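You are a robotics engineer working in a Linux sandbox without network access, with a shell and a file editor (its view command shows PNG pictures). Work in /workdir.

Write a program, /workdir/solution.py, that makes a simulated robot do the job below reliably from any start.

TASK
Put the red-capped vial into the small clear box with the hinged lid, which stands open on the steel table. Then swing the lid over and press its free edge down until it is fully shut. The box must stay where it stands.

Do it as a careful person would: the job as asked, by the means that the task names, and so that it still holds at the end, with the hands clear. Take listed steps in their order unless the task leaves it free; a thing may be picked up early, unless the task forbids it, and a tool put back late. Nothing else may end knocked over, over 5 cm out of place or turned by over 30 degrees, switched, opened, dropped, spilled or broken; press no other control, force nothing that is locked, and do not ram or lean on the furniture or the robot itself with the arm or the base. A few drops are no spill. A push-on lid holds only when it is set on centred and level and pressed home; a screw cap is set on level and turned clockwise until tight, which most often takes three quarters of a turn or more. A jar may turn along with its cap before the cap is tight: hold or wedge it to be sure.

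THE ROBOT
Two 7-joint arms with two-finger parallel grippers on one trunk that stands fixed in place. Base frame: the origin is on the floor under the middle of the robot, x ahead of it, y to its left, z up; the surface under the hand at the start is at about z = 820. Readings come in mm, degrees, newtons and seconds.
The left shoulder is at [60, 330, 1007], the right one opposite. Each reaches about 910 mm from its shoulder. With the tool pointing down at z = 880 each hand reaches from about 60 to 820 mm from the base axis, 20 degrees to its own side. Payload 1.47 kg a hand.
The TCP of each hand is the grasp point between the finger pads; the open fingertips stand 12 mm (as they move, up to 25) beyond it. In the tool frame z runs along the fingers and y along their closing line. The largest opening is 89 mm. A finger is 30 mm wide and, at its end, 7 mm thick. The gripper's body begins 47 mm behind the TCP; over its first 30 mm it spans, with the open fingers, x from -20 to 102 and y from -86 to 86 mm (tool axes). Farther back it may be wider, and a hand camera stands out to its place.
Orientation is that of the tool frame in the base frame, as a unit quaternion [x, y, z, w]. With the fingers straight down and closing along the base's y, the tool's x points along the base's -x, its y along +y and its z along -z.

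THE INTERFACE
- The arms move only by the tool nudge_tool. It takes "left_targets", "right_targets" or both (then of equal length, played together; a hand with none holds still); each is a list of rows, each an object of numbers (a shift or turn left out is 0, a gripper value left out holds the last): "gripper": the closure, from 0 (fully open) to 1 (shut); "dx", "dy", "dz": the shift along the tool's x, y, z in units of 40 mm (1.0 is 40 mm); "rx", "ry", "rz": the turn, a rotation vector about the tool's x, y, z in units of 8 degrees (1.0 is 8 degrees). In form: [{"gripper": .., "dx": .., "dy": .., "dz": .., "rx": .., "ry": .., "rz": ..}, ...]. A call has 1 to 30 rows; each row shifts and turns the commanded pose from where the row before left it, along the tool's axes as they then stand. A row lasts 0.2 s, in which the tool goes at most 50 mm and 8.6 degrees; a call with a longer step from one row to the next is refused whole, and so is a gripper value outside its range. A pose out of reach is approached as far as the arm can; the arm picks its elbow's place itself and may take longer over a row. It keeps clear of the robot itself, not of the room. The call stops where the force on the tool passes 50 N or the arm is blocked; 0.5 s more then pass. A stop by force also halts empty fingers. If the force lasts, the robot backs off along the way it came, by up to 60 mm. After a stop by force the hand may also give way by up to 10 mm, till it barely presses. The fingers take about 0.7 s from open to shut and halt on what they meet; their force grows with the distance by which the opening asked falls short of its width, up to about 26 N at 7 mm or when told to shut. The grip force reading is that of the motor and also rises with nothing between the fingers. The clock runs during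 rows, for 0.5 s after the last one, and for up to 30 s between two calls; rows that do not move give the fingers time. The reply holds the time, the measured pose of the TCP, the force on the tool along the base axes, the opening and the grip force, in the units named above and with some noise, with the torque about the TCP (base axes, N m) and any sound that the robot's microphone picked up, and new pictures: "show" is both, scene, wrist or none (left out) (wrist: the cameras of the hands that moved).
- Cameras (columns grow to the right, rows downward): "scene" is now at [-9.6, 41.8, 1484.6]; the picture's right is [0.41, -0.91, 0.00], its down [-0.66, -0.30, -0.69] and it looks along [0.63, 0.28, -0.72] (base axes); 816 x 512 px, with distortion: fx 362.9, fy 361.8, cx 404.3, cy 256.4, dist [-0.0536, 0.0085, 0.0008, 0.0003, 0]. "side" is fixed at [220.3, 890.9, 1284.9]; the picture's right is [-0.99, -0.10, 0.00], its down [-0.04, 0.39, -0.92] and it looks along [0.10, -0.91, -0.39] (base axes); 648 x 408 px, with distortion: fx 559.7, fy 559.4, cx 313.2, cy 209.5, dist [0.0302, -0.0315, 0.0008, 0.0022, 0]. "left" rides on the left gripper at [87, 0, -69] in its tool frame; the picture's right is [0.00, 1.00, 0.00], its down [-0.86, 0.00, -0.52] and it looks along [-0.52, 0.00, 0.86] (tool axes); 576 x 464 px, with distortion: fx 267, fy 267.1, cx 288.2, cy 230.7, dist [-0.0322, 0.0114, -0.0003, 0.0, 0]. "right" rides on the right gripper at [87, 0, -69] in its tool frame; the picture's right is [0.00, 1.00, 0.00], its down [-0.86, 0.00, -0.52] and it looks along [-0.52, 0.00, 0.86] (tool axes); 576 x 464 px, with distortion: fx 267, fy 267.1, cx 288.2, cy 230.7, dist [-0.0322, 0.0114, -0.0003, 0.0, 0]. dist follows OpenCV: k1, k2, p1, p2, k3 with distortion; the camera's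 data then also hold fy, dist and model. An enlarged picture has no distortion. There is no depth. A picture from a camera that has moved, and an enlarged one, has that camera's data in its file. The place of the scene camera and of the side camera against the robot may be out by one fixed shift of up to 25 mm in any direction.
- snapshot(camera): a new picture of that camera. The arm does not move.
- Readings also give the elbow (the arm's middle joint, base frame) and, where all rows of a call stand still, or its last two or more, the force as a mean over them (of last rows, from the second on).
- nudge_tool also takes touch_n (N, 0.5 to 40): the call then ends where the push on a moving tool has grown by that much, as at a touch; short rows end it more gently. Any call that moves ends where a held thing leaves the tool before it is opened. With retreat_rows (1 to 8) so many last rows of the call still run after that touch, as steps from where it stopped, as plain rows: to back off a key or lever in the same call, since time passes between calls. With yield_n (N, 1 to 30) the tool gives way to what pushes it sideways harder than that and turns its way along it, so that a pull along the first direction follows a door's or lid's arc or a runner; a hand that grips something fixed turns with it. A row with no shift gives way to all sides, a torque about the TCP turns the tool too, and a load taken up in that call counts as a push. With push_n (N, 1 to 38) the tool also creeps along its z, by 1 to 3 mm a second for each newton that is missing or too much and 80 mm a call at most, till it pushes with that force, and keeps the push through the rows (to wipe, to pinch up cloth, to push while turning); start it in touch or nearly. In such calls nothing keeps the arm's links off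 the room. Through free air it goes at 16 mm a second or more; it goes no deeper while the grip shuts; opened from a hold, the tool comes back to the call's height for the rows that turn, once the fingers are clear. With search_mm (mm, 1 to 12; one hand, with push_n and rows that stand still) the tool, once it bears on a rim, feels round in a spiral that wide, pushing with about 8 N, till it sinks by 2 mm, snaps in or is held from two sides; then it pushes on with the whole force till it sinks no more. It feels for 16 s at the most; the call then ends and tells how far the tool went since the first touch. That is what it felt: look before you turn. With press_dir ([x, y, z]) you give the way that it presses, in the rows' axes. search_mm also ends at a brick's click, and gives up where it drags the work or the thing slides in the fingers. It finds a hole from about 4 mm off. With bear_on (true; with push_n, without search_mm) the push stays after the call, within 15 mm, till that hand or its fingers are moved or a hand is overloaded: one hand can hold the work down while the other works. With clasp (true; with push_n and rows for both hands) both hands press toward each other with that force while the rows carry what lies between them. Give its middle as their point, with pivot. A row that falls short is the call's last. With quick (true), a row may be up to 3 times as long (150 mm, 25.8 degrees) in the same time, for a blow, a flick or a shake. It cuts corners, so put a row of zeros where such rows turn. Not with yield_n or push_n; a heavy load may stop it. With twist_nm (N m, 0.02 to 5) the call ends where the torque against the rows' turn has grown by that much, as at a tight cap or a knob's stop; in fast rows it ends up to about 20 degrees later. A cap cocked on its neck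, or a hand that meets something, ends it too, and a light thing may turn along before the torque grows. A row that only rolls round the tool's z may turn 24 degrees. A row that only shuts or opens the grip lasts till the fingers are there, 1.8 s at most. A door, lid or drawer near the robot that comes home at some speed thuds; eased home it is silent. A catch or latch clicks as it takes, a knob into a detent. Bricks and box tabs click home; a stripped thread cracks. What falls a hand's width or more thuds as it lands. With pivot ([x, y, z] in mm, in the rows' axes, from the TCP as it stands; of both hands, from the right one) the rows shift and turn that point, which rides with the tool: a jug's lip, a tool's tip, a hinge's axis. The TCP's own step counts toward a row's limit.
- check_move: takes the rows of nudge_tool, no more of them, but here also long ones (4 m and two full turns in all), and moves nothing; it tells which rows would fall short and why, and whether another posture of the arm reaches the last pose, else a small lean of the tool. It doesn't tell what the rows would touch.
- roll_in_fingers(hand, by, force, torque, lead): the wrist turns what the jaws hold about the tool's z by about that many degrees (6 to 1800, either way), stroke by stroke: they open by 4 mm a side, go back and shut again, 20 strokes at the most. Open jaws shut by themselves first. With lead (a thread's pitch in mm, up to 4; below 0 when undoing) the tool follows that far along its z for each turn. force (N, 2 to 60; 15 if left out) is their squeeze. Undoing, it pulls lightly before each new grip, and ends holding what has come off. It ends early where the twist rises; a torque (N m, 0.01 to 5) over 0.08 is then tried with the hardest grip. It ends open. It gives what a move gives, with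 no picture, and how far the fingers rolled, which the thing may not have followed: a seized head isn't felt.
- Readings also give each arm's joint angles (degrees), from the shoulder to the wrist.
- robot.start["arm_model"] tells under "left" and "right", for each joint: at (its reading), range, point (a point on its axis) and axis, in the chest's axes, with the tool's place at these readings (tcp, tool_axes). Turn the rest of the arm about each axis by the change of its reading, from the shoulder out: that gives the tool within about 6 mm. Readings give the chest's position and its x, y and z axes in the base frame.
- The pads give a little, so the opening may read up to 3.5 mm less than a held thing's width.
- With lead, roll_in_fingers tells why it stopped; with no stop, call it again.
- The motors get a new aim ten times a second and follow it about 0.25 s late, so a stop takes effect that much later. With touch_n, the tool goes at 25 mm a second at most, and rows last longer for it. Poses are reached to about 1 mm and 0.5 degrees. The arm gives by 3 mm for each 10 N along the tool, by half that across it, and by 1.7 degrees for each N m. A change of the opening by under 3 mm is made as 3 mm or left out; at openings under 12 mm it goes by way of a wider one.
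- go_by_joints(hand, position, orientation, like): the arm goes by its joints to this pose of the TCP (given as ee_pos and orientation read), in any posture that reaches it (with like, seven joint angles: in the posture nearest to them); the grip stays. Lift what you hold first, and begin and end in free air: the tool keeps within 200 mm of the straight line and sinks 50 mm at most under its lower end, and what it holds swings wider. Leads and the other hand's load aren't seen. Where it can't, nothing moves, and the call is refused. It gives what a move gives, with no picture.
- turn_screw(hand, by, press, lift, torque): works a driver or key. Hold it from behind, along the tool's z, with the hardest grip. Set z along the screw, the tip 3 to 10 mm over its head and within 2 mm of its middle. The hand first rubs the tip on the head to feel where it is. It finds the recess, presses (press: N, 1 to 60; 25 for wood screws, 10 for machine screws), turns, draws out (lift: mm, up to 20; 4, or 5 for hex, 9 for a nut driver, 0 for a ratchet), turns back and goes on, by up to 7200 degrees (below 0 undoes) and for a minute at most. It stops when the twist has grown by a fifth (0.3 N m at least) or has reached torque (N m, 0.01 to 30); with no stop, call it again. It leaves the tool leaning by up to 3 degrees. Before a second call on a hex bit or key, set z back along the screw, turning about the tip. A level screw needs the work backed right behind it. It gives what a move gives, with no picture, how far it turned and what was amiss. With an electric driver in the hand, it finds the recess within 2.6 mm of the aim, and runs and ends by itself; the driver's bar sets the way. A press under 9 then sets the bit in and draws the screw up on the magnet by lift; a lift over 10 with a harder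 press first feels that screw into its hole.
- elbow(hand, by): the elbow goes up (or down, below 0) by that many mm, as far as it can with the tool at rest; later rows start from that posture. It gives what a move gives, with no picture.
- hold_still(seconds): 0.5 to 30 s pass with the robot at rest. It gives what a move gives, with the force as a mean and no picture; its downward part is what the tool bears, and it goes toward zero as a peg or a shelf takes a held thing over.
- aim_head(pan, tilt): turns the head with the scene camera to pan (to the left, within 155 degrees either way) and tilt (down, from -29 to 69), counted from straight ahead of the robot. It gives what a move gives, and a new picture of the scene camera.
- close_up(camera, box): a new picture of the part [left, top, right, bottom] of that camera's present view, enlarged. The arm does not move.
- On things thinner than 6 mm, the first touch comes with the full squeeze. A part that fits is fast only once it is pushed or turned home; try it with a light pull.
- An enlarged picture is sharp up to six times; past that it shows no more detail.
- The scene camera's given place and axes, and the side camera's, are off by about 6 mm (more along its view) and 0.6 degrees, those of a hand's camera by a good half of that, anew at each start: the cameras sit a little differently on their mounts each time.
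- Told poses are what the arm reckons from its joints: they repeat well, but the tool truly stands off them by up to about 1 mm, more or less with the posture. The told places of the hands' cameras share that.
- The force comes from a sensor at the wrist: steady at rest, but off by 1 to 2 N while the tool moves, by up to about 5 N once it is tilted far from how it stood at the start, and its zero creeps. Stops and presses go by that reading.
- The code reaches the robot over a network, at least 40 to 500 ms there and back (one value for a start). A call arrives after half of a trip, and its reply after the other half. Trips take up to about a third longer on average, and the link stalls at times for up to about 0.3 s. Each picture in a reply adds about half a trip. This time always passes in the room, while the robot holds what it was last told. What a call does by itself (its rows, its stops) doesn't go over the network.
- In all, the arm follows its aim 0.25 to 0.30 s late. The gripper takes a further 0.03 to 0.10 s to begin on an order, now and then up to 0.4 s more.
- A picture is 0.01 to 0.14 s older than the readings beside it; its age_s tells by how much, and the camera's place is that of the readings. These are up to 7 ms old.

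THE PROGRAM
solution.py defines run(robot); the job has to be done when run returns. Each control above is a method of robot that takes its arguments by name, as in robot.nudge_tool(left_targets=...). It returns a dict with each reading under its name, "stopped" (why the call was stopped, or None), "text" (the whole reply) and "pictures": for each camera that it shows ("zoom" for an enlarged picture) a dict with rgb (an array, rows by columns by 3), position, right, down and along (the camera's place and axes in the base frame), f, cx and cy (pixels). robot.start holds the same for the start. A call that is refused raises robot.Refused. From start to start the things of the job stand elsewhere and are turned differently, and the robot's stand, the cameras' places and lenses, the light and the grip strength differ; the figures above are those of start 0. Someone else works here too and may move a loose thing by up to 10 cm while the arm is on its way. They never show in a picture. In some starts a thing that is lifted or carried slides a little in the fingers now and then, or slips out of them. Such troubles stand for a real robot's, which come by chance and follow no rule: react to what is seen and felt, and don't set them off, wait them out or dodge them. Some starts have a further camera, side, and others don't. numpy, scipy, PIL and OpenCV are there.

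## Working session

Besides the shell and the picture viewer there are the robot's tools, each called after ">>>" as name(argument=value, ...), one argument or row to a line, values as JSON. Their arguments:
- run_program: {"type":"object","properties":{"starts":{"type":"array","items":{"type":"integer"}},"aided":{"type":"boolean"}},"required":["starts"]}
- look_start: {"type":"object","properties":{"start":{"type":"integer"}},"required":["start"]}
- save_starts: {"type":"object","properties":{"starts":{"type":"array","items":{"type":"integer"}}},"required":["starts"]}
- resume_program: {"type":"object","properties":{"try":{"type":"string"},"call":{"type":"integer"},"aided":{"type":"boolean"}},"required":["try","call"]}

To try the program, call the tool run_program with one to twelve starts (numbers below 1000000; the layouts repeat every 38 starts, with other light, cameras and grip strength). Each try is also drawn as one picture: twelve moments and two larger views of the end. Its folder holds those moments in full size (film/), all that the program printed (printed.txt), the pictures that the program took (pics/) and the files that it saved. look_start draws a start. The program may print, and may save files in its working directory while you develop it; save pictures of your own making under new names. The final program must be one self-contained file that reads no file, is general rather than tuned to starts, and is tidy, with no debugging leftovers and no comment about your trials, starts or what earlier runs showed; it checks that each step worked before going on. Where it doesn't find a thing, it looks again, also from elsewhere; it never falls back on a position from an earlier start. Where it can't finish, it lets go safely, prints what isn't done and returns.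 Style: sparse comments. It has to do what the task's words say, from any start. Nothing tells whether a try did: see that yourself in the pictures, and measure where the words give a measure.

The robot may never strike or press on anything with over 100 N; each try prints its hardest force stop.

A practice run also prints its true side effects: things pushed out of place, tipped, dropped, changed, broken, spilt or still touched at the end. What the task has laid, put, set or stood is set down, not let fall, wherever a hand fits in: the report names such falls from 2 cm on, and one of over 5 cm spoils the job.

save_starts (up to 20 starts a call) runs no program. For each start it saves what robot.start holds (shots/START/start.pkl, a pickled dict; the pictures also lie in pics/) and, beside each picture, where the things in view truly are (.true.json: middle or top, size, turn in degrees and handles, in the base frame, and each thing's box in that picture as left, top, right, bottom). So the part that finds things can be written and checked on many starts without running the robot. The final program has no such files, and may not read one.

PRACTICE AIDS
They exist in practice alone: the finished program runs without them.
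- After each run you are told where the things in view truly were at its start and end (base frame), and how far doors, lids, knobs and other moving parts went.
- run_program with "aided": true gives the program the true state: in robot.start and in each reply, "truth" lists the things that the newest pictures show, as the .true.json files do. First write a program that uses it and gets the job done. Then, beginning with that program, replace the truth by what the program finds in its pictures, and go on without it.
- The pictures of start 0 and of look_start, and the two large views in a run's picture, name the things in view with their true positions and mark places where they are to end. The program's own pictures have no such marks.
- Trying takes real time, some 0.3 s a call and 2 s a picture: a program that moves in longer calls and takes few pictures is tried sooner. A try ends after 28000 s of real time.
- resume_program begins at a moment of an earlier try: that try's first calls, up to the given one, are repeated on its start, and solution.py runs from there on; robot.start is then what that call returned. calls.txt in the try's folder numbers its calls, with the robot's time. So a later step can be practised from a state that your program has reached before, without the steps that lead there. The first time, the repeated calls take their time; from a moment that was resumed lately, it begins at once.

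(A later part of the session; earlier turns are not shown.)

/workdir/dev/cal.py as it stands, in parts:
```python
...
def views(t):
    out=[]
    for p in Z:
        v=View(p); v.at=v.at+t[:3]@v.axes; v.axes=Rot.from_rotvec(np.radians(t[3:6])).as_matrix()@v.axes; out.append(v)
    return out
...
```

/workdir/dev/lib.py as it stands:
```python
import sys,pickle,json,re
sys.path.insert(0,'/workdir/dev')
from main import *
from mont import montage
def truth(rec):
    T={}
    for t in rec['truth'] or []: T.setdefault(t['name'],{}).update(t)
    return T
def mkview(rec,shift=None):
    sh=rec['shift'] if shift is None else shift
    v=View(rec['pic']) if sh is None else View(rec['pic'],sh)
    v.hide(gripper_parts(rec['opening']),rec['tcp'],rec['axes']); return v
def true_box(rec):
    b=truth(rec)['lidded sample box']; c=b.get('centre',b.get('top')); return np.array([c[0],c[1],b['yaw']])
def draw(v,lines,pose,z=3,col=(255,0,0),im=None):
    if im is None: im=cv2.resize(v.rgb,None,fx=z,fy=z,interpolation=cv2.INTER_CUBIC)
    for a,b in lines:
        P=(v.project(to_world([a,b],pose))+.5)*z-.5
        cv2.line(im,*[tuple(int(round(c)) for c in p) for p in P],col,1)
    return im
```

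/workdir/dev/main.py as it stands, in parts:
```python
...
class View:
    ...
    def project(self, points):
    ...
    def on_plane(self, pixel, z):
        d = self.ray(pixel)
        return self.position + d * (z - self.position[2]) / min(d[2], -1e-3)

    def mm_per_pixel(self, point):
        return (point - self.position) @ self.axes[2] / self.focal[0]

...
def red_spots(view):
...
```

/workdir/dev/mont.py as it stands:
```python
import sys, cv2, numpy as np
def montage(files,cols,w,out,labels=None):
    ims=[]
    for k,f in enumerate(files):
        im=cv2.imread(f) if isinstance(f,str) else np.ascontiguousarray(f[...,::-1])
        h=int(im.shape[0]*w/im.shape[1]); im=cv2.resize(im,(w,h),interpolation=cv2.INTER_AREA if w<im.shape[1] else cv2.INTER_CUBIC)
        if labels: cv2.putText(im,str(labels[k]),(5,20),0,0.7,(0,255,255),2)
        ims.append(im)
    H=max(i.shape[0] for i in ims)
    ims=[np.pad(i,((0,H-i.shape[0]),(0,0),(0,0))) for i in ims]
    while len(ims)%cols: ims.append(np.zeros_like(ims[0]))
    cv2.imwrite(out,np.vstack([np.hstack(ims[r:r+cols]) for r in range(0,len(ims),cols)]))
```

>>> run_program(
  starts=[69,70,71,72,73,74,75,80],
)

```text
start 69: the program ran to its end; ended at 73 s after 48 calls; force stops 0; side effects: none; picture: runs/014_start69/film.png
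truly, at the start (base frame, mm): red-capped vial middle [396.0, -27.0, 839.0], turned -51.0 degrees; lidded sample box top [358.0, -124.0, 823.0], turned 126.0 degrees; sample box lid middle [320.0, -152.0, 900.0], turned to 110.1 degrees (shut 0.0, open 115.0); lidded sample box middle [358.0, -124.0, 843.0], turned 126.0 degrees; front dust flap middle [497.0, 120.0, 873.0], turned to 112.0 degrees (shut 0.0, open 150.0); transparent box middle [576.0, -230.0, 847.0], turned -88.0 degrees; carton lid middle [563.0, 95.0, 877.0], turned to 125.0 degrees (shut 0.0, open 165.0); front dust flap middle [572.0, -109.0, 873.0], turned to 112.0 degrees (shut 0.0, open 150.0); vial rack middle [571.0, -375.0, 829.0], turned -90.0 degrees; rear dust flap middle [581.0, 20.0, 873.0], turned to 118.0 degrees (shut 0.0, open 150.0); packed vial middle [519.0, 113.0, 841.0], turned -75.0 degrees; packed vial middle [517.0, 130.0, 841.0], turned 153.0 degrees; packed vial middle [540.0, 115.0, 841.0], turned -37.0 degrees; packed vial middle [538.0, 132.0, 841.0], turned 81.0 degrees; flip-off cap middle [541.0, 205.0, 856.0], turned -90.0 degrees; packed vial middle [561.0, 116.0, 841.0], turned 126.0 degrees
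truly, at the end (base frame, mm): red-capped vial middle [361.0, -124.0, 843.0], turned -56.0 degrees; lidded sample box top [359.0, -123.0, 823.0], turned 126.0 degrees; sample box lid middle [361.0, -122.0, 868.0], turned to -0.0 degrees (shut 0.0, open 115.0); lidded sample box middle [359.0, -123.0, 843.0], turned 126.0 degrees; front dust flap middle [572.0, -109.0, 873.0], turned to 112.0 degrees (shut 0.0, open 150.0); carton lid middle [606.0, -47.0, 877.0], turned to 125.0 degrees (shut 0.0, open 165.0); empty carton middle [576.0, -45.0, 840.0], turned -4.0 degrees; rear dust flap middle [581.0, 20.0, 873.0], turned to 118.0 degrees (shut 0.0, open 150.0); transparent box middle [576.0, -230.0, 847.0], turned -88.0 degrees; front dust flap middle [497.0, 120.0, 873.0], turned to 112.0 degrees (shut 0.0, open 150.0); front dust flap middle [507.0, 461.0, 873.0], turned to 112.0 degrees (shut 0.0, open 150.0); carton lid middle [563.0, 95.0, 877.0], turned to 125.0 degrees (shut 0.0, open 165.0); packed vial middle [519.0, 113.0, 841.0], turned -75.0 degrees; packed vial middle [540.0, 115.0, 841.0], turned -37.0 degrees; packed vial middle [517.0, 130.0, 841.0], turned 153.0 degrees; carton lid middle [571.0, 432.0, 877.0], turned to 125.0 degrees (shut 0.0, open 165.0)
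truly, parts that move: sample box lid turns from 0 (shut) to 115 (open) degrees: 110.1 at the start, -0 to 110.1 on the way, -0 at the end; front dust flap turns from 0 (shut) to 150 (open) degrees: 112 at the start, 112 to 112 on the way, 112 at the end; carton lid turns from 0 (shut) to 165 (open) degrees: 125 at the start, 125 to 125 on the way, 125 at the end; front dust flap turns from 0 (shut) to 150 (open) degrees: 112 at the start, 112 to 112 on the way, 112 at the end; rear dust flap turns from 0 (shut) to 150 (open) degrees: 118 at the start, 118 to 118 on the way, 118 at the end; front dust flap turns from 0 (shut) to 150 (open) degrees: 112 at the start, 112 to 112 on the way, 112 at the end; carton lid turns from 0 (shut) to 165 (open) degrees: 125 at the start, 125 to 125 on the way, 125 at the end; carton lid turns from 0 (shut) to 165 (open) degrees: 125 at the start, 125 to 125 on the way, 125 at the end
Done: the vial is in the box and the lid is shut.

start 70: the program ran to its end; ended at 78 s after 49 calls; force stops 0; side effects: none; picture: runs/014_start70/film.png
truly, at the start (base frame, mm): red-capped vial middle [359.0, 103.0, 839.0], turned 112.0 degrees; lidded sample box top [447.0, 47.0, 823.0], turned -53.0 degrees; sample box lid middle [484.0, 75.0, 900.0], turned to 110.1 degrees (shut 0.0, open 115.0); front dust flap middle [566.0, 120.0, 873.0], turned to 112.0 degrees (shut 0.0, open 150.0); lidded sample box middle [447.0, 47.0, 843.0], turned -53.0 degrees; flip-off cap middle [610.0, 205.0, 856.0], turned -90.0 degrees; green-capped vial middle [610.0, 205.0, 837.0], turned -90.0 degrees; packed vial middle [586.0, 130.0, 841.0], turned 153.0 degrees; front dust flap middle [641.0, -109.0, 873.0], turned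 to 112.0 degrees (shut 0.0, open 150.0); front dust flap middle [576.0, 461.0, 873.0], turned to 112.0 degrees (shut 0.0, open 150.0); packed vial middle [588.0, 113.0, 841.0], turned -75.0 degrees; packed vial middle [607.0, 132.0, 841.0], turned 81.0 degrees; carton lid middle [632.0, 95.0, 877.0], turned to 125.0 degrees (shut 0.0, open 165.0); packed vial middle [609.0, 115.0, 841.0], turned -37.0 degrees; packed vial middle [629.0, 133.0, 841.0], turned 39.0 degrees; carton lid middle [640.0, 432.0, 877.0], turned to 125.0 degrees (shut 0.0, open 165.0)
truly, at the end (base frame, mm): red-capped vial middle [449.0, 46.0, 843.0], turned 151.0 degrees; lidded sample box top [448.0, 46.0, 823.0], turned -53.0 degrees; sample box lid middle [446.0, 45.0, 868.0], turned to -0.0 degrees (shut 0.0, open 115.0); lidded sample box middle [448.0, 46.0, 843.0], turned -53.0 degrees; front dust flap middle [566.0, 120.0, 873.0], turned to 112.0 degrees (shut 0.0, open 150.0); packed vial middle [588.0, 113.0, 841.0], turned -75.0 degrees; carton lid middle [632.0, 95.0, 877.0], turned to 125.0 degrees (shut 0.0, open 165.0); rear dust flap middle [650.0, 20.0, 873.0], turned to 118.0 degrees (shut 0.0, open 150.0); packed vial middle [609.0, 115.0, 841.0], turned -37.0 degrees; packed vial middle [607.0, 132.0, 841.0], turned 81.0 degrees; packed vial middle [630.0, 116.0, 841.0], turned 126.0 degrees; packed vial middle [629.0, 133.0, 841.0], turned 39.0 degrees; filled carton middle [630.0, 125.0, 840.0], turned -86.0 degrees; front dust flap middle [641.0, -109.0, 873.0], turned to 112.0 degrees (shut 0.0, open 150.0); carton lid middle [675.0, -47.0, 877.0], turned to 125.0 degrees (shut 0.0, open 165.0); empty carton middle [645.0, -45.0, 840.0], turned -4.0 degrees
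truly, parts that move: sample box lid turns from 0 (shut) to 115 (open) degrees: 110.1 at the start, -0 to 110.1 on the way, -0 at the end; front dust flap turns from 0 (shut) to 150 (open) degrees: 112 at the start, 112 to 112 on the way, 112 at the end; front dust flap turns from 0 (shut) to 150 (open) degrees: 112 at the start, 112 to 112 on the way, 112 at the end; front dust flap turns from 0 (shut) to 150 (open) degrees: 112 at the start, 112 to 112 on the way, 112 at the end; carton lid turns from 0 (shut) to 165 (open) degrees: 125 at the start, 125 to 125 on the way, 125 at the end; carton lid turns from 0 (shut) to 165 (open) degrees: 125 at the start, 125 to 125 on the way, 125 at the end; front dust flap turns from 0 (shut) to 150 (open) degrees: 112 at the start, 112 to 112 on the way, 112 at the end; carton lid turns from 0 (shut) to 165 (open) degrees: 125 at the start, 125 to 125 on the way, 125 at the end
Done: the vial is in the box and the lid is shut.

start 71: the program ran to its end; ended at 77 s after 48 calls; force stops 0; side effects: none; picture: runs/014_start71/film.png
truly, at the start (base frame, mm): red-capped vial middle [432.0, -48.0, 839.0], turned 33.0 degrees; lidded sample box top [519.0, 42.0, 823.0], turned 80.0 degrees; sample box lid middle [473.0, 50.0, 900.0], turned to 110.1 degrees (shut 0.0, open 115.0); front dust flap middle [569.0, 120.0, 873.0], turned to 112.0 degrees (shut 0.0, open 150.0); front dust flap middle [644.0, -109.0, 873.0], turned to 112.0 degrees (shut 0.0, open 150.0); lidded sample box middle [519.0, 42.0, 843.0], turned 80.0 degrees; flip-off cap middle [613.0, 205.0, 856.0], turned -90.0 degrees; packed vial middle [589.0, 130.0, 841.0], turned 153.0 degrees; packed vial middle [591.0,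 113.0, 841.0], turned -75.0 degrees; carton lid middle [635.0, 95.0, 877.0], turned to 125.0 degrees (shut 0.0, open 165.0); green-capped vial middle [613.0, 205.0, 837.0], turned -90.0 degrees; packed vial middle [610.0, 132.0, 841.0], turned 81.0 degrees; packed vial middle [612.0, 115.0, 841.0], turned -37.0 degrees; transparent box middle [648.0, -230.0, 847.0], turned -88.0 degrees; carton lid middle [678.0, -47.0, 877.0], turned to 125.0 degrees (shut 0.0, open 165.0); packed vial middle [632.0, 133.0, 841.0], turned 39.0 degrees
truly, at the end (base frame, mm): red-capped vial middle [519.0, 41.0, 843.0], turned 70.0 degrees; lidded sample box top [520.0, 41.0, 823.0], turned 80.0 degrees; sample box lid middle [522.0, 41.0, 868.0], turned to -0.0 degrees (shut 0.0, open 115.0); front dust flap middle [569.0, 120.0, 873.0], turned to 112.0 degrees (shut 0.0, open 150.0); carton lid middle [635.0, 95.0, 877.0], turned to 125.0 degrees (shut 0.0, open 165.0); rear dust flap middle [653.0, 20.0, 873.0], turned to 118.0 degrees (shut 0.0, open 150.0); lidded sample box middle [520.0, 41.0, 843.0], turned 80.0 degrees; packed vial middle [591.0, 113.0, 841.0], turned -75.0 degrees; packed vial middle [612.0, 115.0, 841.0], turned -37.0 degrees; packed vial middle [589.0, 130.0, 841.0], turned 153.0 degrees; carton lid middle [678.0, -47.0, 877.0], turned to 125.0 degrees (shut 0.0, open 165.0); packed vial middle [610.0, 132.0, 841.0], turned 81.0 degrees; packed vial middle [633.0, 116.0, 841.0], turned 126.0 degrees; packed vial middle [632.0, 133.0, 841.0], turned 39.0 degrees; filled carton middle [633.0, 125.0, 840.0], turned -86.0 degrees; packed vial middle [655.0, 118.0, 841.0], turned 77.0 degrees
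truly, parts that move: sample box lid turns from 0 (shut) to 115 (open) degrees: 110.1 at the start, -0 to 110.1 on the way, -0 at the end; front dust flap turns from 0 (shut) to 150 (open) degrees: 112 at the start, 112 to 112 on the way, 112 at the end; front dust flap turns from 0 (shut) to 150 (open) degrees: 112 at the start, 112 to 112 on the way, 112 at the end; carton lid turns from 0 (shut) to 165 (open) degrees: 125 at the start, 125 to 125 on the way, 125 at the end; carton lid turns from 0 (shut) to 165 (open) degrees: 125 at the start, 125 to 125 on the way, 125 at the end; front dust flap turns from 0 (shut) to 150 (open) degrees: 112 at the start, 112 to 112 on the way, 112 at the end; start button slides from 0 (shut) to 4 (open) mm: -0 at the start, -0 to -0 on the way, -0 at the end; carton lid turns from 0 (shut) to 165 (open) degrees: 125 at the start, 125 to 125 on the way, 125 at the end
Done: the vial is in the box and the lid is shut.

start 72: the program ran to its end; ended at 105 s after 53 calls; force stops 0; side effects: none; picture: runs/014_start72/film.png
truly, at the start (base frame, mm): red-capped vial middle [374.0, -124.0, 839.0], turned -121.0 degrees; lidded sample box top [344.0, 48.0, 823.0], turned -148.0 degrees; sample box lid middle [368.0, 8.0, 900.0], turned to 110.1 degrees (shut 0.0, open 115.0); front dust flap middle [511.0, 120.0, 873.0], turned to 112.0 degrees (shut 0.0, open 150.0); front dust flap middle [586.0, -109.0, 873.0], turned to 112.0 degrees (shut 0.0, open 150.0); lidded sample box middle [344.0, 48.0, 843.0], turned -148.0 degrees; carton lid middle [620.0, -47.0, 877.0], turned to 125.0 degrees (shut 0.0, open 165.0); flip-off cap middle [555.0, 205.0, 856.0], turned -90.0 degrees; packed vial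 middle [531.0, 130.0, 841.0], turned 153.0 degrees; rear dust flap middle [595.0, 20.0, 873.0], turned to 118.0 degrees (shut 0.0, open 150.0); packed vial middle [533.0, 113.0, 841.0], turned -75.0 degrees; empty carton middle [590.0, -45.0, 840.0], turned -4.0 degrees; carton lid middle [577.0, 95.0, 877.0], turned to 125.0 degrees (shut 0.0, open 165.0); transparent box middle [590.0, -230.0, 847.0], turned -88.0 degrees; packed vial middle [552.0, 132.0, 841.0], turned 81.0 degrees; green-capped vial middle [555.0, 205.0, 837.0], turned -90.0 degrees
truly, at the end (base frame, mm): red-capped vial middle [345.0, 52.0, 843.0], turned -125.0 degrees; lidded sample box top [345.0, 49.0, 823.0], turned -148.0 degrees; sample box lid middle [343.0, 51.0, 868.0], turned to -0.0 degrees (shut 0.0, open 115.0); lidded sample box middle [345.0, 49.0, 843.0], turned -148.0 degrees; front dust flap middle [511.0, 120.0, 873.0], turned to 112.0 degrees (shut 0.0, open 150.0); packed vial middle [533.0, 113.0, 841.0], turned -75.0 degrees; packed vial middle [531.0, 130.0, 841.0], turned 153.0 degrees; carton lid middle [577.0, 95.0, 877.0], turned to 125.0 degrees (shut 0.0, open 165.0); packed vial middle [554.0, 115.0, 841.0], turned -37.0 degrees; packed vial middle [552.0, 132.0, 841.0], turned 81.0 degrees; rear dust flap middle [595.0, 20.0, 873.0], turned to 118.0 degrees (shut 0.0, open 150.0); packed vial middle [575.0, 116.0, 841.0], turned 126.0 degrees; front dust flap middle [521.0, 461.0, 873.0], turned to 112.0 degrees (shut 0.0, open 150.0); flip-off cap middle [555.0, 205.0, 856.0], turned -90.0 degrees; packed vial middle [574.0, 133.0, 841.0], turned 39.0 degrees; filled carton middle [575.0, 125.0, 840.0], turned -86.0 degrees
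truly, parts that move: sample box lid turns from 0 (shut) to 115 (open) degrees: 110.1 at the start, -0 to 110.1 on the way, -0 at the end; front dust flap turns from 0 (shut) to 150 (open) degrees: 112 at the start, 112 to 112 on the way, 112 at the end; front dust flap turns from 0 (shut) to 150 (open) degrees: 112 at the start, 112 to 112 on the way, 112 at the end; carton lid turns from 0 (shut) to 165 (open) degrees: 125 at the start, 125 to 125 on the way, 125 at the end; rear dust flap turns from 0 (shut) to 150 (open) degrees: 118 at the start, 118 to 118 on the way, 118 at the end; carton lid turns from 0 (shut) to 165 (open) degrees: 125 at the start, 125 to 125 on the way, 125 at the end; front dust flap turns from 0 (shut) to 150 (open) degrees: 112 at the start, 112 to 112 on the way, 112 at the end; carton lid turns from 0 (shut) to 165 (open) degrees: 125 at the start, 125 to 125 on the way, 125 at the end
Done: the vial is in the box and the lid is shut.

start 73: the program ran to its end; ended at 86 s after 50 calls; force stops 0; side effects: none; picture: runs/014_start73/film.png
truly, at the start (base frame, mm): red-capped vial middle [599.0, -259.0, 839.0], turned 24.0 degrees; lidded sample box top [516.0, 79.0, 823.0], turned -39.0 degrees; sample box lid middle [545.0, 115.0, 900.0], turned to 110.1 degrees (shut 0.0, open 115.0); stop button middle [707.0, -674.0, 882.0], slid to -0.0 (shut 0.0, open 4.0); start button middle [707.0, -605.0, 882.0], slid to -0.0 (shut 0.0, open 4.0); lane feed button middle [707.0, -742.0, 882.0], slid to -0.0 (shut 0.0, open 4.0); index button middle [707.0, -811.0, 882.0], slid to -0.0 (shut 0.0, open 4.0); lidded sample box middle [516.0, 79.0, 843.0], turned -39.0 degrees; sample drawer middle [537.0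, -649.0, 700.0], slid to 0.0 (shut 0.0, open 300.0); speed dial middle [787.0, -674.0, 888.0], turned to 45.0 degrees (shut 0.0, open 90.0); count reset button middle [707.0, -879.0, 882.0], slid to -0.0 (shut 0.0, open 4.0); power switch middle [787.0, -605.0, 888.0], turned to 90.0 degrees (shut 0.0, open 90.0); capless vial middle [720.0, -498.0, 841.0], turned -40.0 degrees; mode switch middle [787.0, -742.0, 888.0], turned to 0.0 degrees (shut 0.0, open 90.0); reject tray middle [710.0, -485.0, 842.0], turned -93.0 degrees; front dust flap middle [636.0, 120.0, 873.0], turned to 112.0 degrees (shut 0.0, open 150.0)
truly, at the end (base frame, mm): red-capped vial middle [519.0, 79.0, 843.0], turned 11.0 degrees; lidded sample box top [517.0, 79.0, 823.0], turned -39.0 degrees; sample box lid middle [515.0, 77.0, 868.0], turned to -0.0 degrees (shut 0.0, open 115.0); lidded sample box middle [517.0, 79.0, 843.0], turned -39.0 degrees; front dust flap middle [636.0, 120.0, 873.0], turned to 112.0 degrees (shut 0.0, open 150.0); packed vial middle [658.0, 113.0, 841.0], turned -75.0 degrees; carton lid middle [702.0, 95.0, 877.0], turned to 125.0 degrees (shut 0.0, open 165.0); packed vial middle [679.0, 115.0, 841.0], turned -37.0 degrees; packed vial middle [677.0, 132.0, 841.0], turned 81.0 degrees; rear dust flap middle [720.0, 20.0, 873.0], turned to 118.0 degrees (shut 0.0, open 150.0); packed vial middle [699.0, 133.0, 841.0], turned 39.0 degrees; filled carton middle [700.0, 125.0, 840.0], turned -86.0 degrees; flip-off cap middle [680.0, 205.0, 856.0], turned -90.0 degrees; green-capped vial middle [680.0, 205.0, 837.0], turned -90.0 degrees; carton lid middle [745.0, -47.0, 877.0], turned to 125.0 degrees (shut 0.0, open 165.0); empty carton middle [715.0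, -45.0, 840.0], turned -4.0 degrees
truly, parts that move: sample box lid turns from 0 (shut) to 115 (open) degrees: 110.1 at the start, -0 to 110.1 on the way, -0 at the end; stop button slides from 0 (shut) to 4 (open) mm: -0 at the start, -0 to -0 on the way, -0 at the end; start button slides from 0 (shut) to 4 (open) mm: -0 at the start, -0 to -0 on the way, -0 at the end; lane feed button slides from 0 (shut) to 4 (open) mm: -0 at the start, -0 to -0 on the way, -0 at the end; index button slides from 0 (shut) to 4 (open) mm: -0 at the start, -0 to -0 on the way, -0 at the end; sample drawer slides from 0 (shut) to 300 (open) mm: 0 at the start, 0 to 0 on the way, 0 at the end; speed dial turns from 0 (shut) to 90 (open) degrees: 45 at the start, 45 to 45 on the way, 45 at the end; count reset button slides from 0 (shut) to 4 (open) mm: -0 at the start, -0 to -0 on the way, -0 at the end
Done: the vial is in the box and the lid is shut.

start 74: the program ran to its end; ended at 88 s after 50 calls; force stops 0; side effects: none; picture: runs/014_start74/film.png
truly, at the start (base frame, mm): red-capped vial middle [489.0, -228.0, 839.0], turned -146.0 degrees; lidded sample box top [430.0, 207.0, 823.0], turned -67.0 degrees; sample box lid middle [473.0, 225.0, 900.0], turned to 110.1 degrees (shut 0.0, open 115.0); front dust flap middle [598.0, -109.0, 873.0], turned to 112.0 degrees (shut 0.0, open 150.0); lidded sample box middle [430.0, 207.0, 843.0], turned -67.0 degrees; front dust flap middle [523.0, 120.0, 873.0], turned to 112.0 degrees (shut 0.0, open 150.0); rear dust flap middle [607.0, 20.0, 873.0], turned to 118.0 degrees (shut 0.0, open 150.0); carton lid middle [632.0, -47.0, 877.0], turned to 125.0 degrees (shut 0.0, open 165.0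); front dust flap middle [533.0, 461.0, 873.0], turned to 112.0 degrees (shut 0.0, open 150.0); carton lid middle [589.0, 95.0, 877.0], turned to 125.0 degrees (shut 0.0, open 165.0); empty carton middle [602.0, -45.0, 840.0], turned -4.0 degrees; packed vial middle [545.0, 113.0, 841.0], turned -75.0 degrees; flip-off cap middle [567.0, 205.0, 856.0], turned -90.0 degrees; packed vial middle [543.0, 130.0, 841.0], turned 153.0 degrees; carton lid middle [597.0, 432.0, 877.0], turned to 125.0 degrees (shut 0.0, open 165.0); packed vial middle [566.0, 115.0, 841.0], turned -37.0 degrees
truly, at the end (base frame, mm): red-capped vial middle [432.0, 208.0, 843.0], turned -113.0 degrees; lidded sample box top [430.0, 207.0, 823.0], turned -67.0 degrees; sample box lid middle [428.0, 206.0, 868.0], turned to -0.0 degrees (shut 0.0, open 115.0); lidded sample box middle [430.0, 207.0, 843.0], turned -67.0 degrees; front dust flap middle [523.0, 120.0, 873.0], turned to 112.0 degrees (shut 0.0, open 150.0); flip-off cap middle [567.0, 205.0, 856.0], turned -90.0 degrees; packed vial middle [545.0, 113.0, 841.0], turned -75.0 degrees; green-capped vial middle [567.0, 205.0, 837.0], turned -90.0 degrees; packed vial middle [564.0, 132.0, 841.0], turned 81.0 degrees; carton lid middle [589.0, 95.0, 877.0], turned to 125.0 degrees (shut 0.0, open 165.0); packed vial middle [566.0, 115.0, 841.0], turned -37.0 degrees; packed vial middle [586.0, 133.0, 841.0], turned 39.0 degrees; packed vial middle [587.0, 116.0, 841.0], turned 126.0 degrees; filled carton middle [587.0, 125.0, 840.0], turned -86.0 degrees; packed vial middle [609.0, 135.0, 841.0], turned -176.0 degrees; packed vial middle [609.0, 118.0, 841.0], turned 77.0 degrees
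truly, parts that move: sample box lid turns from 0 (shut) to 115 (open) degrees: 110.1 at the start, -0 to 110.1 on the way, -0 at the end; front dust flap turns from 0 (shut) to 150 (open) degrees: 112 at the start, 112 to 112 on the way, 112 at the end; front dust flap turns from 0 (shut) to 150 (open) degrees: 112 at the start, 112 to 112 on the way, 112 at the end; rear dust flap turns from 0 (shut) to 150 (open) degrees: 118 at the start, 118 to 118 on the way, 118 at the end; carton lid turns from 0 (shut) to 165 (open) degrees: 125 at the start, 125 to 125 on the way, 125 at the end; front dust flap turns from 0 (shut) to 150 (open) degrees: 112 at the start, 112 to 112 on the way, 112 at the end; carton lid turns from 0 (shut) to 165 (open) degrees: 125 at the start, 125 to 125 on the way, 125 at the end; carton lid turns from 0 (shut) to 165 (open) degrees: 125 at the start, 125 to 125 on the way, 125 at the end
Done: the vial is in the box and the lid is shut.

start 75: the program ran to its end; ended at 84 s after 48 calls; force stops 0; side effects: none; picture: runs/014_start75/film.png
truly, at the start (base frame, mm): red-capped vial middle [398.0, -238.0, 839.0], turned -107.0 degrees; lidded sample box top [426.0, 276.0, 823.0], turned -132.0 degrees; sample box lid middle [461.0, 245.0, 900.0], turned to 110.1 degrees (shut 0.0, open 115.0); front dust flap middle [595.0, 411.0, 873.0], turned to 112.0 degrees (shut 0.0, open 150.0); lidded sample box middle [426.0, 276.0, 843.0], turned -132.0 degrees; front dust flap middle [585.0, 70.0, 873.0], turned to 112.0 degrees (shut 0.0, open 150.0); kitchen scale tare button middle [524.0, 645.0, 879.0], slid to -0.0 (shut 0.0, open 2.0); carton lid middle [659.0, 382.0, 877.0], turned to 125.0 degrees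 (shut 0.0, open 165.0); carton lid middle [651.0, 45.0, 877.0], turned to 125.0 degrees (shut 0.0, open 165.0); packed vial middle [607.0, 63.0, 841.0], turned -75.0 degrees; packed vial middle [605.0, 80.0, 841.0], turned 153.0 degrees; rear dust flap middle [669.0, -30.0, 873.0], turned to 118.0 degrees (shut 0.0, open 150.0); packed vial middle [628.0, 65.0, 841.0], turned -37.0 degrees; oil-stained carton middle [659.0, 412.0, 840.0], turned -90.0 degrees; packed vial middle [626.0, 82.0, 841.0], turned 81.0 degrees; packed vial middle [649.0, 66.0, 841.0], turned 126.0 degrees
truly, at the end (base frame, mm): red-capped vial middle [429.0, 275.0, 843.0], turned 27.0 degrees; lidded sample box top [426.0, 276.0, 823.0], turned -132.0 degrees; sample box lid middle [424.0, 277.0, 868.0], turned to -0.0 degrees (shut 0.0, open 115.0); lidded sample box middle [426.0, 276.0, 843.0], turned -132.0 degrees; front dust flap middle [595.0, 411.0, 873.0], turned to 112.0 degrees (shut 0.0, open 150.0); carton lid middle [659.0, 382.0, 877.0], turned to 125.0 degrees (shut 0.0, open 165.0); flip-off cap middle [629.0, 155.0, 856.0], turned -90.0 degrees; front dust flap middle [585.0, 70.0, 873.0], turned to 112.0 degrees (shut 0.0, open 150.0); green-capped vial middle [629.0, 155.0, 837.0], turned -90.0 degrees; oil-stained carton middle [659.0, 412.0, 840.0], turned -90.0 degrees; packed vial middle [605.0, 80.0, 841.0], turned 153.0 degrees; packed vial middle [626.0, 82.0, 841.0], turned 81.0 degrees; packed vial middle [607.0, 63.0, 841.0], turned -75.0 degrees; carton drawer middle [487.0, 164.0, 700.0], slid to 0.0 (shut 0.0, open 300.0); packed vial middle [628.0, 65.0, 841.0], turned -37.0 degrees; packed vial middle [648.0, 83.0, 841.0], turned 39.0 degrees
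truly, parts that move: sample box lid turns from 0 (shut) to 115 (open) degrees: 110.1 at the start, -0 to 110.1 on the way, -0 at the end; front dust flap turns from 0 (shut) to 150 (open) degrees: 112 at the start, 112 to 112 on the way, 112 at the end; front dust flap turns from 0 (shut) to 150 (open) degrees: 112 at the start, 112 to 112 on the way, 112 at the end; kitchen scale tare button slides from 0 (shut) to 2 (open) mm: -0 at the start, -0 to -0 on the way, -0 at the end; carton lid turns from 0 (shut) to 165 (open) degrees: 125 at the start, 125 to 125 on the way, 125 at the end; carton lid turns from 0 (shut) to 165 (open) degrees: 125 at the start, 125 to 125 on the way, 125 at the end; rear dust flap turns from 0 (shut) to 150 (open) degrees: 118 at the start, 118 to 118 on the way, 118 at the end; front dust flap turns from 0 (shut) to 150 (open) degrees: 112 at the start, 112 to 112 on the way, 112 at the end
Done: the vial is in the box and the lid is shut.

start 80: the program ran to its end; ended at 85 s after 50 calls; force stops 0; side effects: none; picture: runs/014_start80/film.png
truly, at the start (base frame, mm): red-capped vial middle [491.0, -165.0, 839.0], turned -40.0 degrees; lidded sample box top [416.0, -113.0, 823.0], turned -93.0 degrees; sample box lid middle [462.0, -115.0, 900.0], turned to 110.1 degrees (shut 0.0, open 115.0); front dust flap middle [551.0, 120.0, 873.0], turned to 112.0 degrees (shut 0.0, open 150.0); carton lid middle [617.0, 95.0, 877.0], turned to 125.0 degrees (shut 0.0, open 165.0); lidded sample box middle [416.0, -113.0, 843.0], turned -93.0 degrees; packed vial middle [573.0, 113.0, 841.0], turned -75.0 degrees; packed vial middle [571.0, 130.0, 841.0], turned 153.0 degrees; packed vial middle [594.0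, 115.0, 841.0], turned -37.0 degrees; packed vial middle [592.0, 132.0, 841.0], turned 81.0 degrees; rear dust flap middle [635.0, 20.0, 873.0], turned to 118.0 degrees (shut 0.0, open 150.0); flip-off cap middle [595.0, 205.0, 856.0], turned -90.0 degrees; packed vial middle [615.0, 116.0, 841.0], turned 126.0 degrees; packed vial middle [614.0, 133.0, 841.0], turned 39.0 degrees; filled carton middle [615.0, 125.0, 840.0], turned -86.0 degrees; green-capped vial middle [595.0, 205.0, 837.0], turned -90.0 degrees
truly, at the end (base frame, mm): red-capped vial middle [415.0, -113.0, 843.0], turned 170.0 degrees; lidded sample box top [416.0, -112.0, 823.0], turned -93.0 degrees; sample box lid middle [414.0, -112.0, 868.0], turned to -0.0 degrees (shut 0.0, open 115.0); lidded sample box middle [416.0, -112.0, 843.0], turned -93.0 degrees; front dust flap middle [626.0, -109.0, 873.0], turned to 112.0 degrees (shut 0.0, open 150.0); carton lid middle [660.0, -47.0, 877.0], turned to 125.0 degrees (shut 0.0, open 165.0); empty carton middle [630.0, -45.0, 840.0], turned -4.0 degrees; rear dust flap middle [635.0, 20.0, 873.0], turned to 118.0 degrees (shut 0.0, open 150.0); front dust flap middle [551.0, 120.0, 873.0], turned to 112.0 degrees (shut 0.0, open 150.0); transparent box middle [630.0, -230.0, 847.0], turned -88.0 degrees; front dust flap middle [561.0, 461.0, 873.0], turned to 112.0 degrees (shut 0.0, open 150.0); carton lid middle [617.0, 95.0, 877.0], turned to 125.0 degrees (shut 0.0, open 165.0); packed vial middle [573.0, 113.0, 841.0], turned -75.0 degrees; packed vial middle [571.0, 130.0, 841.0], turned 153.0 degrees; packed vial middle [594.0, 115.0, 841.0], turned -37.0 degrees; tool drawer middle [487.0, -218.0, 700.0], slid to 0.0 (shut 0.0,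 open 300.0)
truly, parts that move: sample box lid turns from 0 (shut) to 115 (open) degrees: 110.1 at the start, -0 to 110.1 on the way, -0 at the end; front dust flap turns from 0 (shut) to 150 (open) degrees: 112 at the start, 112 to 112 on the way, 112 at the end; carton lid turns from 0 (shut) to 165 (open) degrees: 125 at the start, 125 to 125 on the way, 125 at the end; rear dust flap turns from 0 (shut) to 150 (open) degrees: 118 at the start, 118 to 118 on the way, 118 at the end; front dust flap turns from 0 (shut) to 150 (open) degrees: 112 at the start, 112 to 112 on the way, 112 at the end; kitchen scale tare button slides from 0 (shut) to 2 (open) mm: -0 at the start, -0 to -0 on the way, -0 at the end; front dust flap turns from 0 (shut) to 150 (open) degrees: 112 at the start, 112 to 112 on the way, 112 at the end; carton lid turns from 0 (shut) to 165 (open) degrees: 125 at the start, 125 to 125 on the way, 125 at the end
Done: the vial is in the box and the lid is shut.
```

```bash
cd /workdir; python3 dev/brief.py runs/014_*
```

```text
014_start69 dv 4 db 4 box 0.77 still 0.64 cap 1.3 sd [0.8] pz [893.4] gap ['-2'] lean ['8'] [] ['heard: thud']
014_start70 dv 0 db 2 box 0.88 still 0.73 cap 2.1 sd [3.4] pz [893.5] gap ['-2'] lean ['8'] [] ['heard: thud']
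014_start71 dv 3 db 3 box 0.84 still 0.72 cap 0.7 sd [0.1] pz [893.6] gap ['-4'] lean ['8'] [] []
014_start72 dv 4 db 3 box 0.80 still 0.79 cap 5.1 sd [2.8] pz [892.5] gap ['-3'] lean ['8'] [] ['heard: thud']
014_start73 dv 4 db 5 box 0.82 still 0.71 cap 1.6 sd [0.8] pz [894.0] gap ['-2'] lean ['8'] [] ['heard: thud']
014_start74 dv 1 db 1 box 0.88 still 0.71 cap 0.7 sd [1.4] pz [893.3] gap ['-2'] lean ['8'] [] []
014_start75 dv 1 db 1 box 0.86 still 0.76 cap 0.8 sd [1.5] pz [892.9] gap ['-2'] lean ['8'] [] ['heard: thud']
014_start80 dv 1 db 2 box 0.87 still 0.71 cap 2.6 sd [4.7] pz [893.6] gap ['-2'] lean ['16'] [] ['heard: thud']
```

View /workdir/runs/014_start71/film.png

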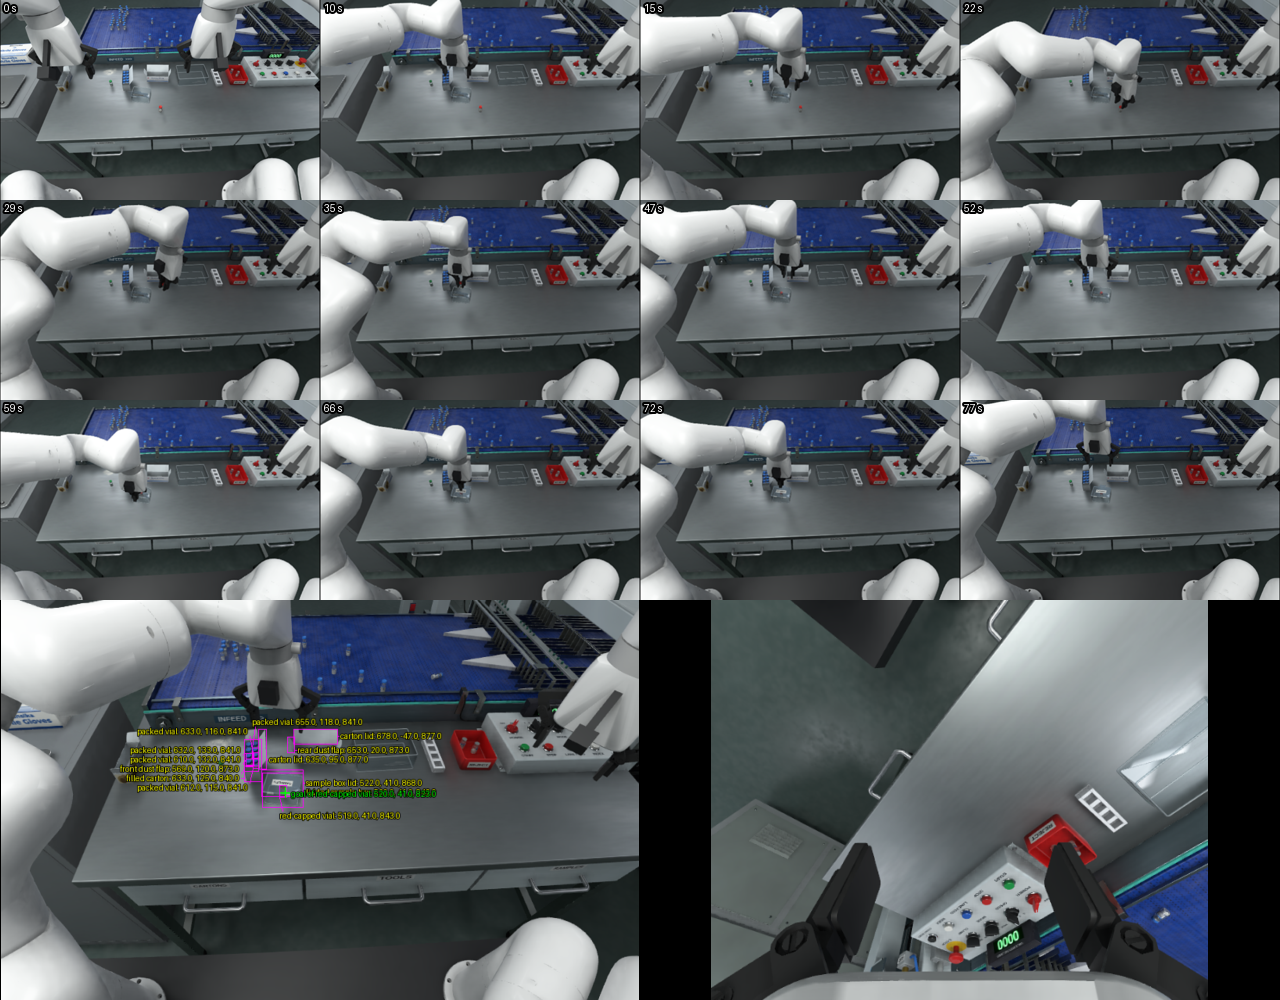

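```bash
cd /workdir; cut -c1-200 runs/014_start72/trace.txt | sed -n 1,200p | grep -v refine | sed -n 8,90p; grep -n -B12 -A3 set_down runs/014_start80/trace.txt | cut -c1-190
```

```text
#4 inspect_box (,left,[341.5  50.  211. ]) -> Box([343.5  49.5 210.5] s=0.80 lid=110.0)
#4 vial_hints ((,,)) -> ([ 371.1 -121.   854.5])
#5     mv left 12  [328.9, 430.7, 1125.7] F [-0.6, 0.0, 0.2] w 88.8 J7 157.6 t 18.4  
#6     mv right 11  [371.3, -81.7, 994.5] F [-0.2, -0.2, -0.1] w 88.8 J7 -137.9 t 21.5  
#8     mv right 3  [371.5, -160.8, 995.1] F [-0.3, 0.5, 0.2] w 88.8 J7 -142.6 t 23.1  
#9 locate_cap ((,)) -> [ 372.9 -124.3  855.1]
#9 read_vial ((,)) -> Vial([ 373.1 -124.3  854.5] ax=[0. 0. 1.] n=521)
#9 plan_grasp (right,Vial([ 373.1 -124.3  854.5] ax=[0. 0. 1.] n=521),Box([343.5  49.5 210.5] s=0.80 lid=110.0),67.24) -> Grasp([ 371.7 -122.7  859.3] yaw=130 lean=8 w=16.0 o=36.0)
#10     mv right 1  [371.7, -160.9, 994.8] F [0.0, 0.2, 0.0] w 35.5 J7 -142.5 t 25.1  
#11     mv right 8  [359.8, -108.2, 995.3] F [0.2, -0.2, -0.3] w 35.5 J7 -83.6 t 27.4  
#12 cap_shift (right,[ 373.1 -124.3  854.5]) -> [0.  0.2 0. ]
#13     mv right 3 4 [363.4, -114.0, 943.7] F [0.1, 0.0, -0.1] w 35.5 J7 -83.5 t 30.6  
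#14 cap_shift (right,[ 373.1 -124.3  854.5]) -> [-0.4  0.5  0. ]
#15     mv right 3 4 [368.3, -118.9, 893.7] F [0.0, -0.1, 0.1] w 35.5 J7 -83.3 t 33.6  
#16 cap_shift (right,[ 373.1 -124.3  854.5]) -> [-0.1  0.2  0. ]
#17     mv right 2 4 [371.9, -122.4, 859.4] F [0.2, -0.1, -0.1] w 35.5 J7 -83.1 t 36.1  
#18 cap_shift (right,[ 373.1 -124.3  854.5]) -> [-3.3  3.9  0. ]
#19     mv right 1  [371.8, -122.5, 859.3] F [0.0, -0.1, 0.1] w 15.6 J7 -83.1 t 37.8  
#20     mv right 3  [371.0, -121.2, 871.3] F [-0.2, 0.0, -0.5] w 15.6 J7 -83.2 t 39.2  
#20 pick (,right,Vial([ 373.1 -124.3  854.5] ax=[0. 0. 1.] n=521)) -> True
#20 plan_release (right,Grasp([ 371.7 -122.7  859.3] yaw=130 lean=8 w=16.0 o=36.0),Box([343.5  49.5 210.5] s=0.80 lid=110.0)) -> ([342.4  51.3 862.8],[..])
#21     mv right 7  [360.1, -108.7, 994.9] F [0.2, 0.1, -0.2] w 15.1 J7 -84.2 t 41.3  
#22     mv right 8  [332.8, 67.5, 994.5] F [0.1, -0.1, -0.1] w 15.1 J7 -59.4 t 43.6  
#22 carry_to (,[342.4  51.3 862.8],[..]) -> True
#23 box_is_still_there (,right) -> True
#24     mv right 4 4 [338.2, 59.1, 927.1] F [-0.3, -0.2, -0.5] w 15.1 J7 -58.9 t 47.6  
#25 box_is_still_there (,right) -> True
#26     mv right 3 4 [341.0, 54.2, 884.8] F [-0.1, 0.3, -0.2] w 15.1 J7 -57.7 t 50.3  
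#27     mv right 18 2.5 [342.6, 51.8, 865.6] F [0.1, 0.0, 0.3] w 15.1 J7 -57.4 t 54.1 stopped in row 15 (right hand): the force on the tool changed by as much as was asked; the commanded pose now  
#28     mv right 5 4 [342.6, 51.8, 865.6] F [-0.1, -0.1, 0.6] w 15.1 J7 -57.4 t 55.4 stopped in row 3 (right hand): the force on the tool changed by as much as was asked; the commanded pose now l 
#29     mv right 1  [342.6, 51.9, 865.5] F [0.0, 0.0, 0.1] w 28.3 J7 -57.4 t 56.6  
#30     mv right 4  [340.5, 55.3, 895.7] F [0.1, 0.1, -0.2] w 28.3 J7 -57.9 t 58.1  
#30 set_down (,[342.4  51.3 862.8]) -> True
#30 put_in_box () -> None
#31     mv right 6  [333.4, 67.5, 994.7] F [-0.1, 0.3, -0.3] w 28.3 J7 -58.9 t 60.0  
#32     mv right 14  [329.6, -430.1, 1128.4] F [0.0, 0.3, -0.4] w 28.3 J7 -48.6 t 63.7  
#33     mv left 11  [378.9, 65.4, 995.3] F [-0.1, 0.1, -0.3] w 88.8 J7 142.0 t 66.6  
#35     mv left 3  [301.2, 45.3, 995.3] F [0.3, 0.1, -0.1] w 88.8 J7 148.7 t 68.4  
#36 locate_cap ((,)) -> [343.1  51.7 859. ]
#36 read_vial ((,)) -> Vial([343.6  49.8 854.5] ax=[0. 0. 1.] n=889)
#37     mv left 3  [356.8, 27.8, 1009.2] F [-0.3, -0.2, -0.1] w 88.8 J7 161.9 t 70.1  
#38 find_boxes Box([344.   49.  210.5] s=0.80 lid=110.0) next Box([344.5  47.  392.5] s=0.51 lid=110.0)
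#38 inspect_box (,left,[343.5  49.5 210.5],(110.00)) -> Box([344.   49.  210.5] s=0.80 lid=110.0)
#39     mv right 1  [329.7, -429.6, 1128.2] F [0.1, 0.5, -0.1] w 88.8 J7 -48.7 t 72.2  
#40     mv left 12  [329.0, 430.8, 1125.7] F [-0.4, -0.2, 0.0] w 88.8 J7 158.0 t 75.4  
#41     mv right 13  [356.3, 28.1, 1012.1] F [-0.2, 0.6, -0.4] w 88.8 J7 -70.1 t 78.9  
#42 find_boxes Box([342.5  47.5 212. ] s=0.84 lid=110.0) next Box([343.   45.  394.5] s=0.51 lid=110.0)
#42 find_boxes Box([342.5  47.5 212.5] s=0.61 lid=85) next Box([342.5  48.5  32. ] s=0.59 lid=85)
#42 find_boxes Box([342.5  48.5 212.5] s=0.63 lid=55) next Box([344.5  50.   31. ] s=0.60 lid=55)
#42 find_boxes Box([342.5  48.5  32. ] s=0.64 lid=25) next Box([340.   46.5 212.5] s=0.59 lid=25)
#42 find_boxes Box([342.5  48.5 212. ] s=0.71 lid=0) next Box([342.  49. 392.] s=0.70 lid=0)
#42 inspect_box (,right,[344.   49.  210.5],(110.00,85,55,25)) -> Box([342.5  47.5 212. ] s=0.84 lid=110.0)
#43     mv right 1  [356.5, 27.9, 1012.5] F [0.0, 0.1, -0.1] w 0.0 J7 -70.3 t 82.7  
#44     mv right 2  [389.1, -27.1, 994.3] F [0.1, 0.2, -0.1] w 0.0 J7 -79.1 t 84.0  
#45 box_is_still_there (,right) -> True
#46     mv right 3 3 [389.3, -27.3, 943.6] F [0.2, 0.0, -0.2] w 0.0 J7 -79.6 t 87.1  
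#47     mv right 29 5 [337.5, 57.0, 904.4] F [0.2, 0.1, -0.2] w 0.0 J7 -67.2 t 93.7  
#48     mv right 19 9.0 [337.8, 57.9, 892.5] F [0.0, -0.3, 0.8] w 0.0 J7 -67.0 t 98.1 stopped in row 19 (right hand): the force on the tool changed by as much as was asked; the commanded pose now  ['h
#49     mv right 6  [337.6, 56.9, 922.7] F [0.3, 0.0, -0.3] w 0.0 J7 -67.3 t 100.0  
#49 swing_and_press (,right) -> True
#50     mv right 1  [337.5, 57.0, 922.6] F [0.2, 0.3, -0.4] w 88.8 J7 -67.2 t 101.5  
#51     mv right 1  [329.1, 68.6, 924.5] F [0.4, -0.1, -0.5] w 88.8 J7 -65.4 t 102.5  
#52 lid_gap (,[342.5  47.5 212. ]) -> -3
#52 lid_looks_shut (,right) -> True
#53     mv right 6  [328.6, 68.3, 1034.9] F [0.1, 0.0, -0.5] w 88.3 J7 -65.9 t 104.8  
29-#21     mv right 2  [376.1, -112.0, 994.9] F [0.3, 0.1, 0.7] w 15.2 J7 -110.3 t 38.3  
30-#21 carry_to (,[ 413.8 -113.8  862.1],[..]) -> True
31-#22   refine ([ 417.5 -113.5  267. ],0.83)
32-#22 box_is_still_there (,right) -> True
33-#23     mv right 4 4 [394.9, -112.7, 924.2] F [0.3, 0.2, 0.1] w 15.2 J7 -109.8 t 42.0  
34-#24   refine ([ 417. -114.  267.],0.71)
35-#24 box_is_still_there (,right) -> True
36-#25     mv right 3 4 [408.7, -113.6, 883.7] F [0.1, 0.2, 0.1] w 15.2 J7 -110.3 t 44.4  
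37-#26     mv right 18 2.5 [412.0, -113.7, 866.8] F [0.1, 0.2, 0.1] w 15.2 J7 -111.2 t 47.6 stopped in row 13 (right hand): the force on the tool changed by as much as was asked; the command
38-#27     mv right 7 4 [412.2, -113.4, 866.8] F [0.2, -0.1, 0.7] w 15.2 J7 -111.3 t 48.9 stopped in row 3 (right hand): the force on the tool changed by as much as was asked; the commanded 
39-#28     mv right 1  [412.2, -113.4, 866.8] F [0.3, 0.4, -0.2] w 28.5 J7 -111.3 t 49.9  
40-#29     mv right 4  [404.0, -113.4, 896.0] F [0.3, 0.4, -0.3] w 28.5 J7 -110.0 t 51.3  
41:#29 set_down (,[ 413.8 -113.8  862.1]) -> True
42-#29 put_in_box () -> None
43-#30     mv right 6  [375.2, -112.1, 994.9] F [0.2, 0.1, 0.0] w 28.5 J7 -110.0 t 53.1  
44-#31     mv right 4  [406.1, -73.4, 994.9] F [0.2, 0.1, 0.0] w 28.5 J7 -128.1 t 54.5  
```

```bash
cd /workdir/dev; cat > t_cs.py <<'E'
from lib import *
r='../runs/014_start72'; V=pickle.load(open(r+'/views.pkl','rb'))
ims=[]
cap=np.array([373.1,-124.3,854.5])
for k in (16,18):
    v=mkview(V[k]); p=v.project(cap); z=4
    im=cv2.resize(v.rgb,None,fx=z,fy=z,interpolation=cv2.INTER_CUBIC)
    cv2.drawMarker(im,tuple(int(c*z) for c in p),(0,255,0),cv2.MARKER_CROSS,15)
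    for s in red_spots(v):
        print(k,s,np.round(v.on_plane(s.pixel,cap[2])-cap,1),s.length*v.mm_per_pixel(cap)); cv2.drawMarker(im,tuple(int(c*z) for c in s.pixel),(0,0,255),cv2.MARKER_CROSS,15)
    x,y=(p*z).astype(int); ims.append(im[y-260:y+260,x-300:x+300])
cv2.imwrite('/workdir/dev/cs72.png',np.hstack(ims)[...,::-1])
E
python3 t_cs.py
```

```text
16 Spot(pixel=array([292.14035088, 237.73684211]), length=np.float64(28.646681692942817), width=np.float64(5.929342431284039), redness=0.4300253987312317) [-12.9  14.8   0. ] 14.147093664427558
16 Spot(pixel=array([292.75883257, 267.65130568]), length=np.float64(29.95771666243515), width=np.float64(27.779265954267423), redness=0.6454432010650635) [-0.   0.2  0. ] 14.794545076411417
16 Spot(pixel=array([253.80063796, 443.73165869]), length=np.float64(77.15243535031338), width=np.float64(43.68129740940098), redness=0.8086760640144348) [ 177.1 -283.5    0. ] 38.1015414294377
18 Spot(pixel=array([291.42857143, 283.0989011 ]), length=np.float64(33.32570341926388), width=np.float64(5.906779452782682), redness=0.5615996718406677) [-16.6  18.6   0. ] 12.647768906344348
18 Spot(pixel=array([292.98192771, 318.25903614]), length=np.float64(39.541336741920084), width=np.float64(17.116477322988207), redness=0.6063084006309509) [-3.3  3.9  0. ] 15.006725681614881
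18 Spot(pixel=array([234.0462963 , 456.73765432]), length=np.float64(29.112836291292325), width=np.float64(15.653805417958354), redness=0.6832093596458435) [ 100.1 -198.     0. ] 11.048901833761613
```

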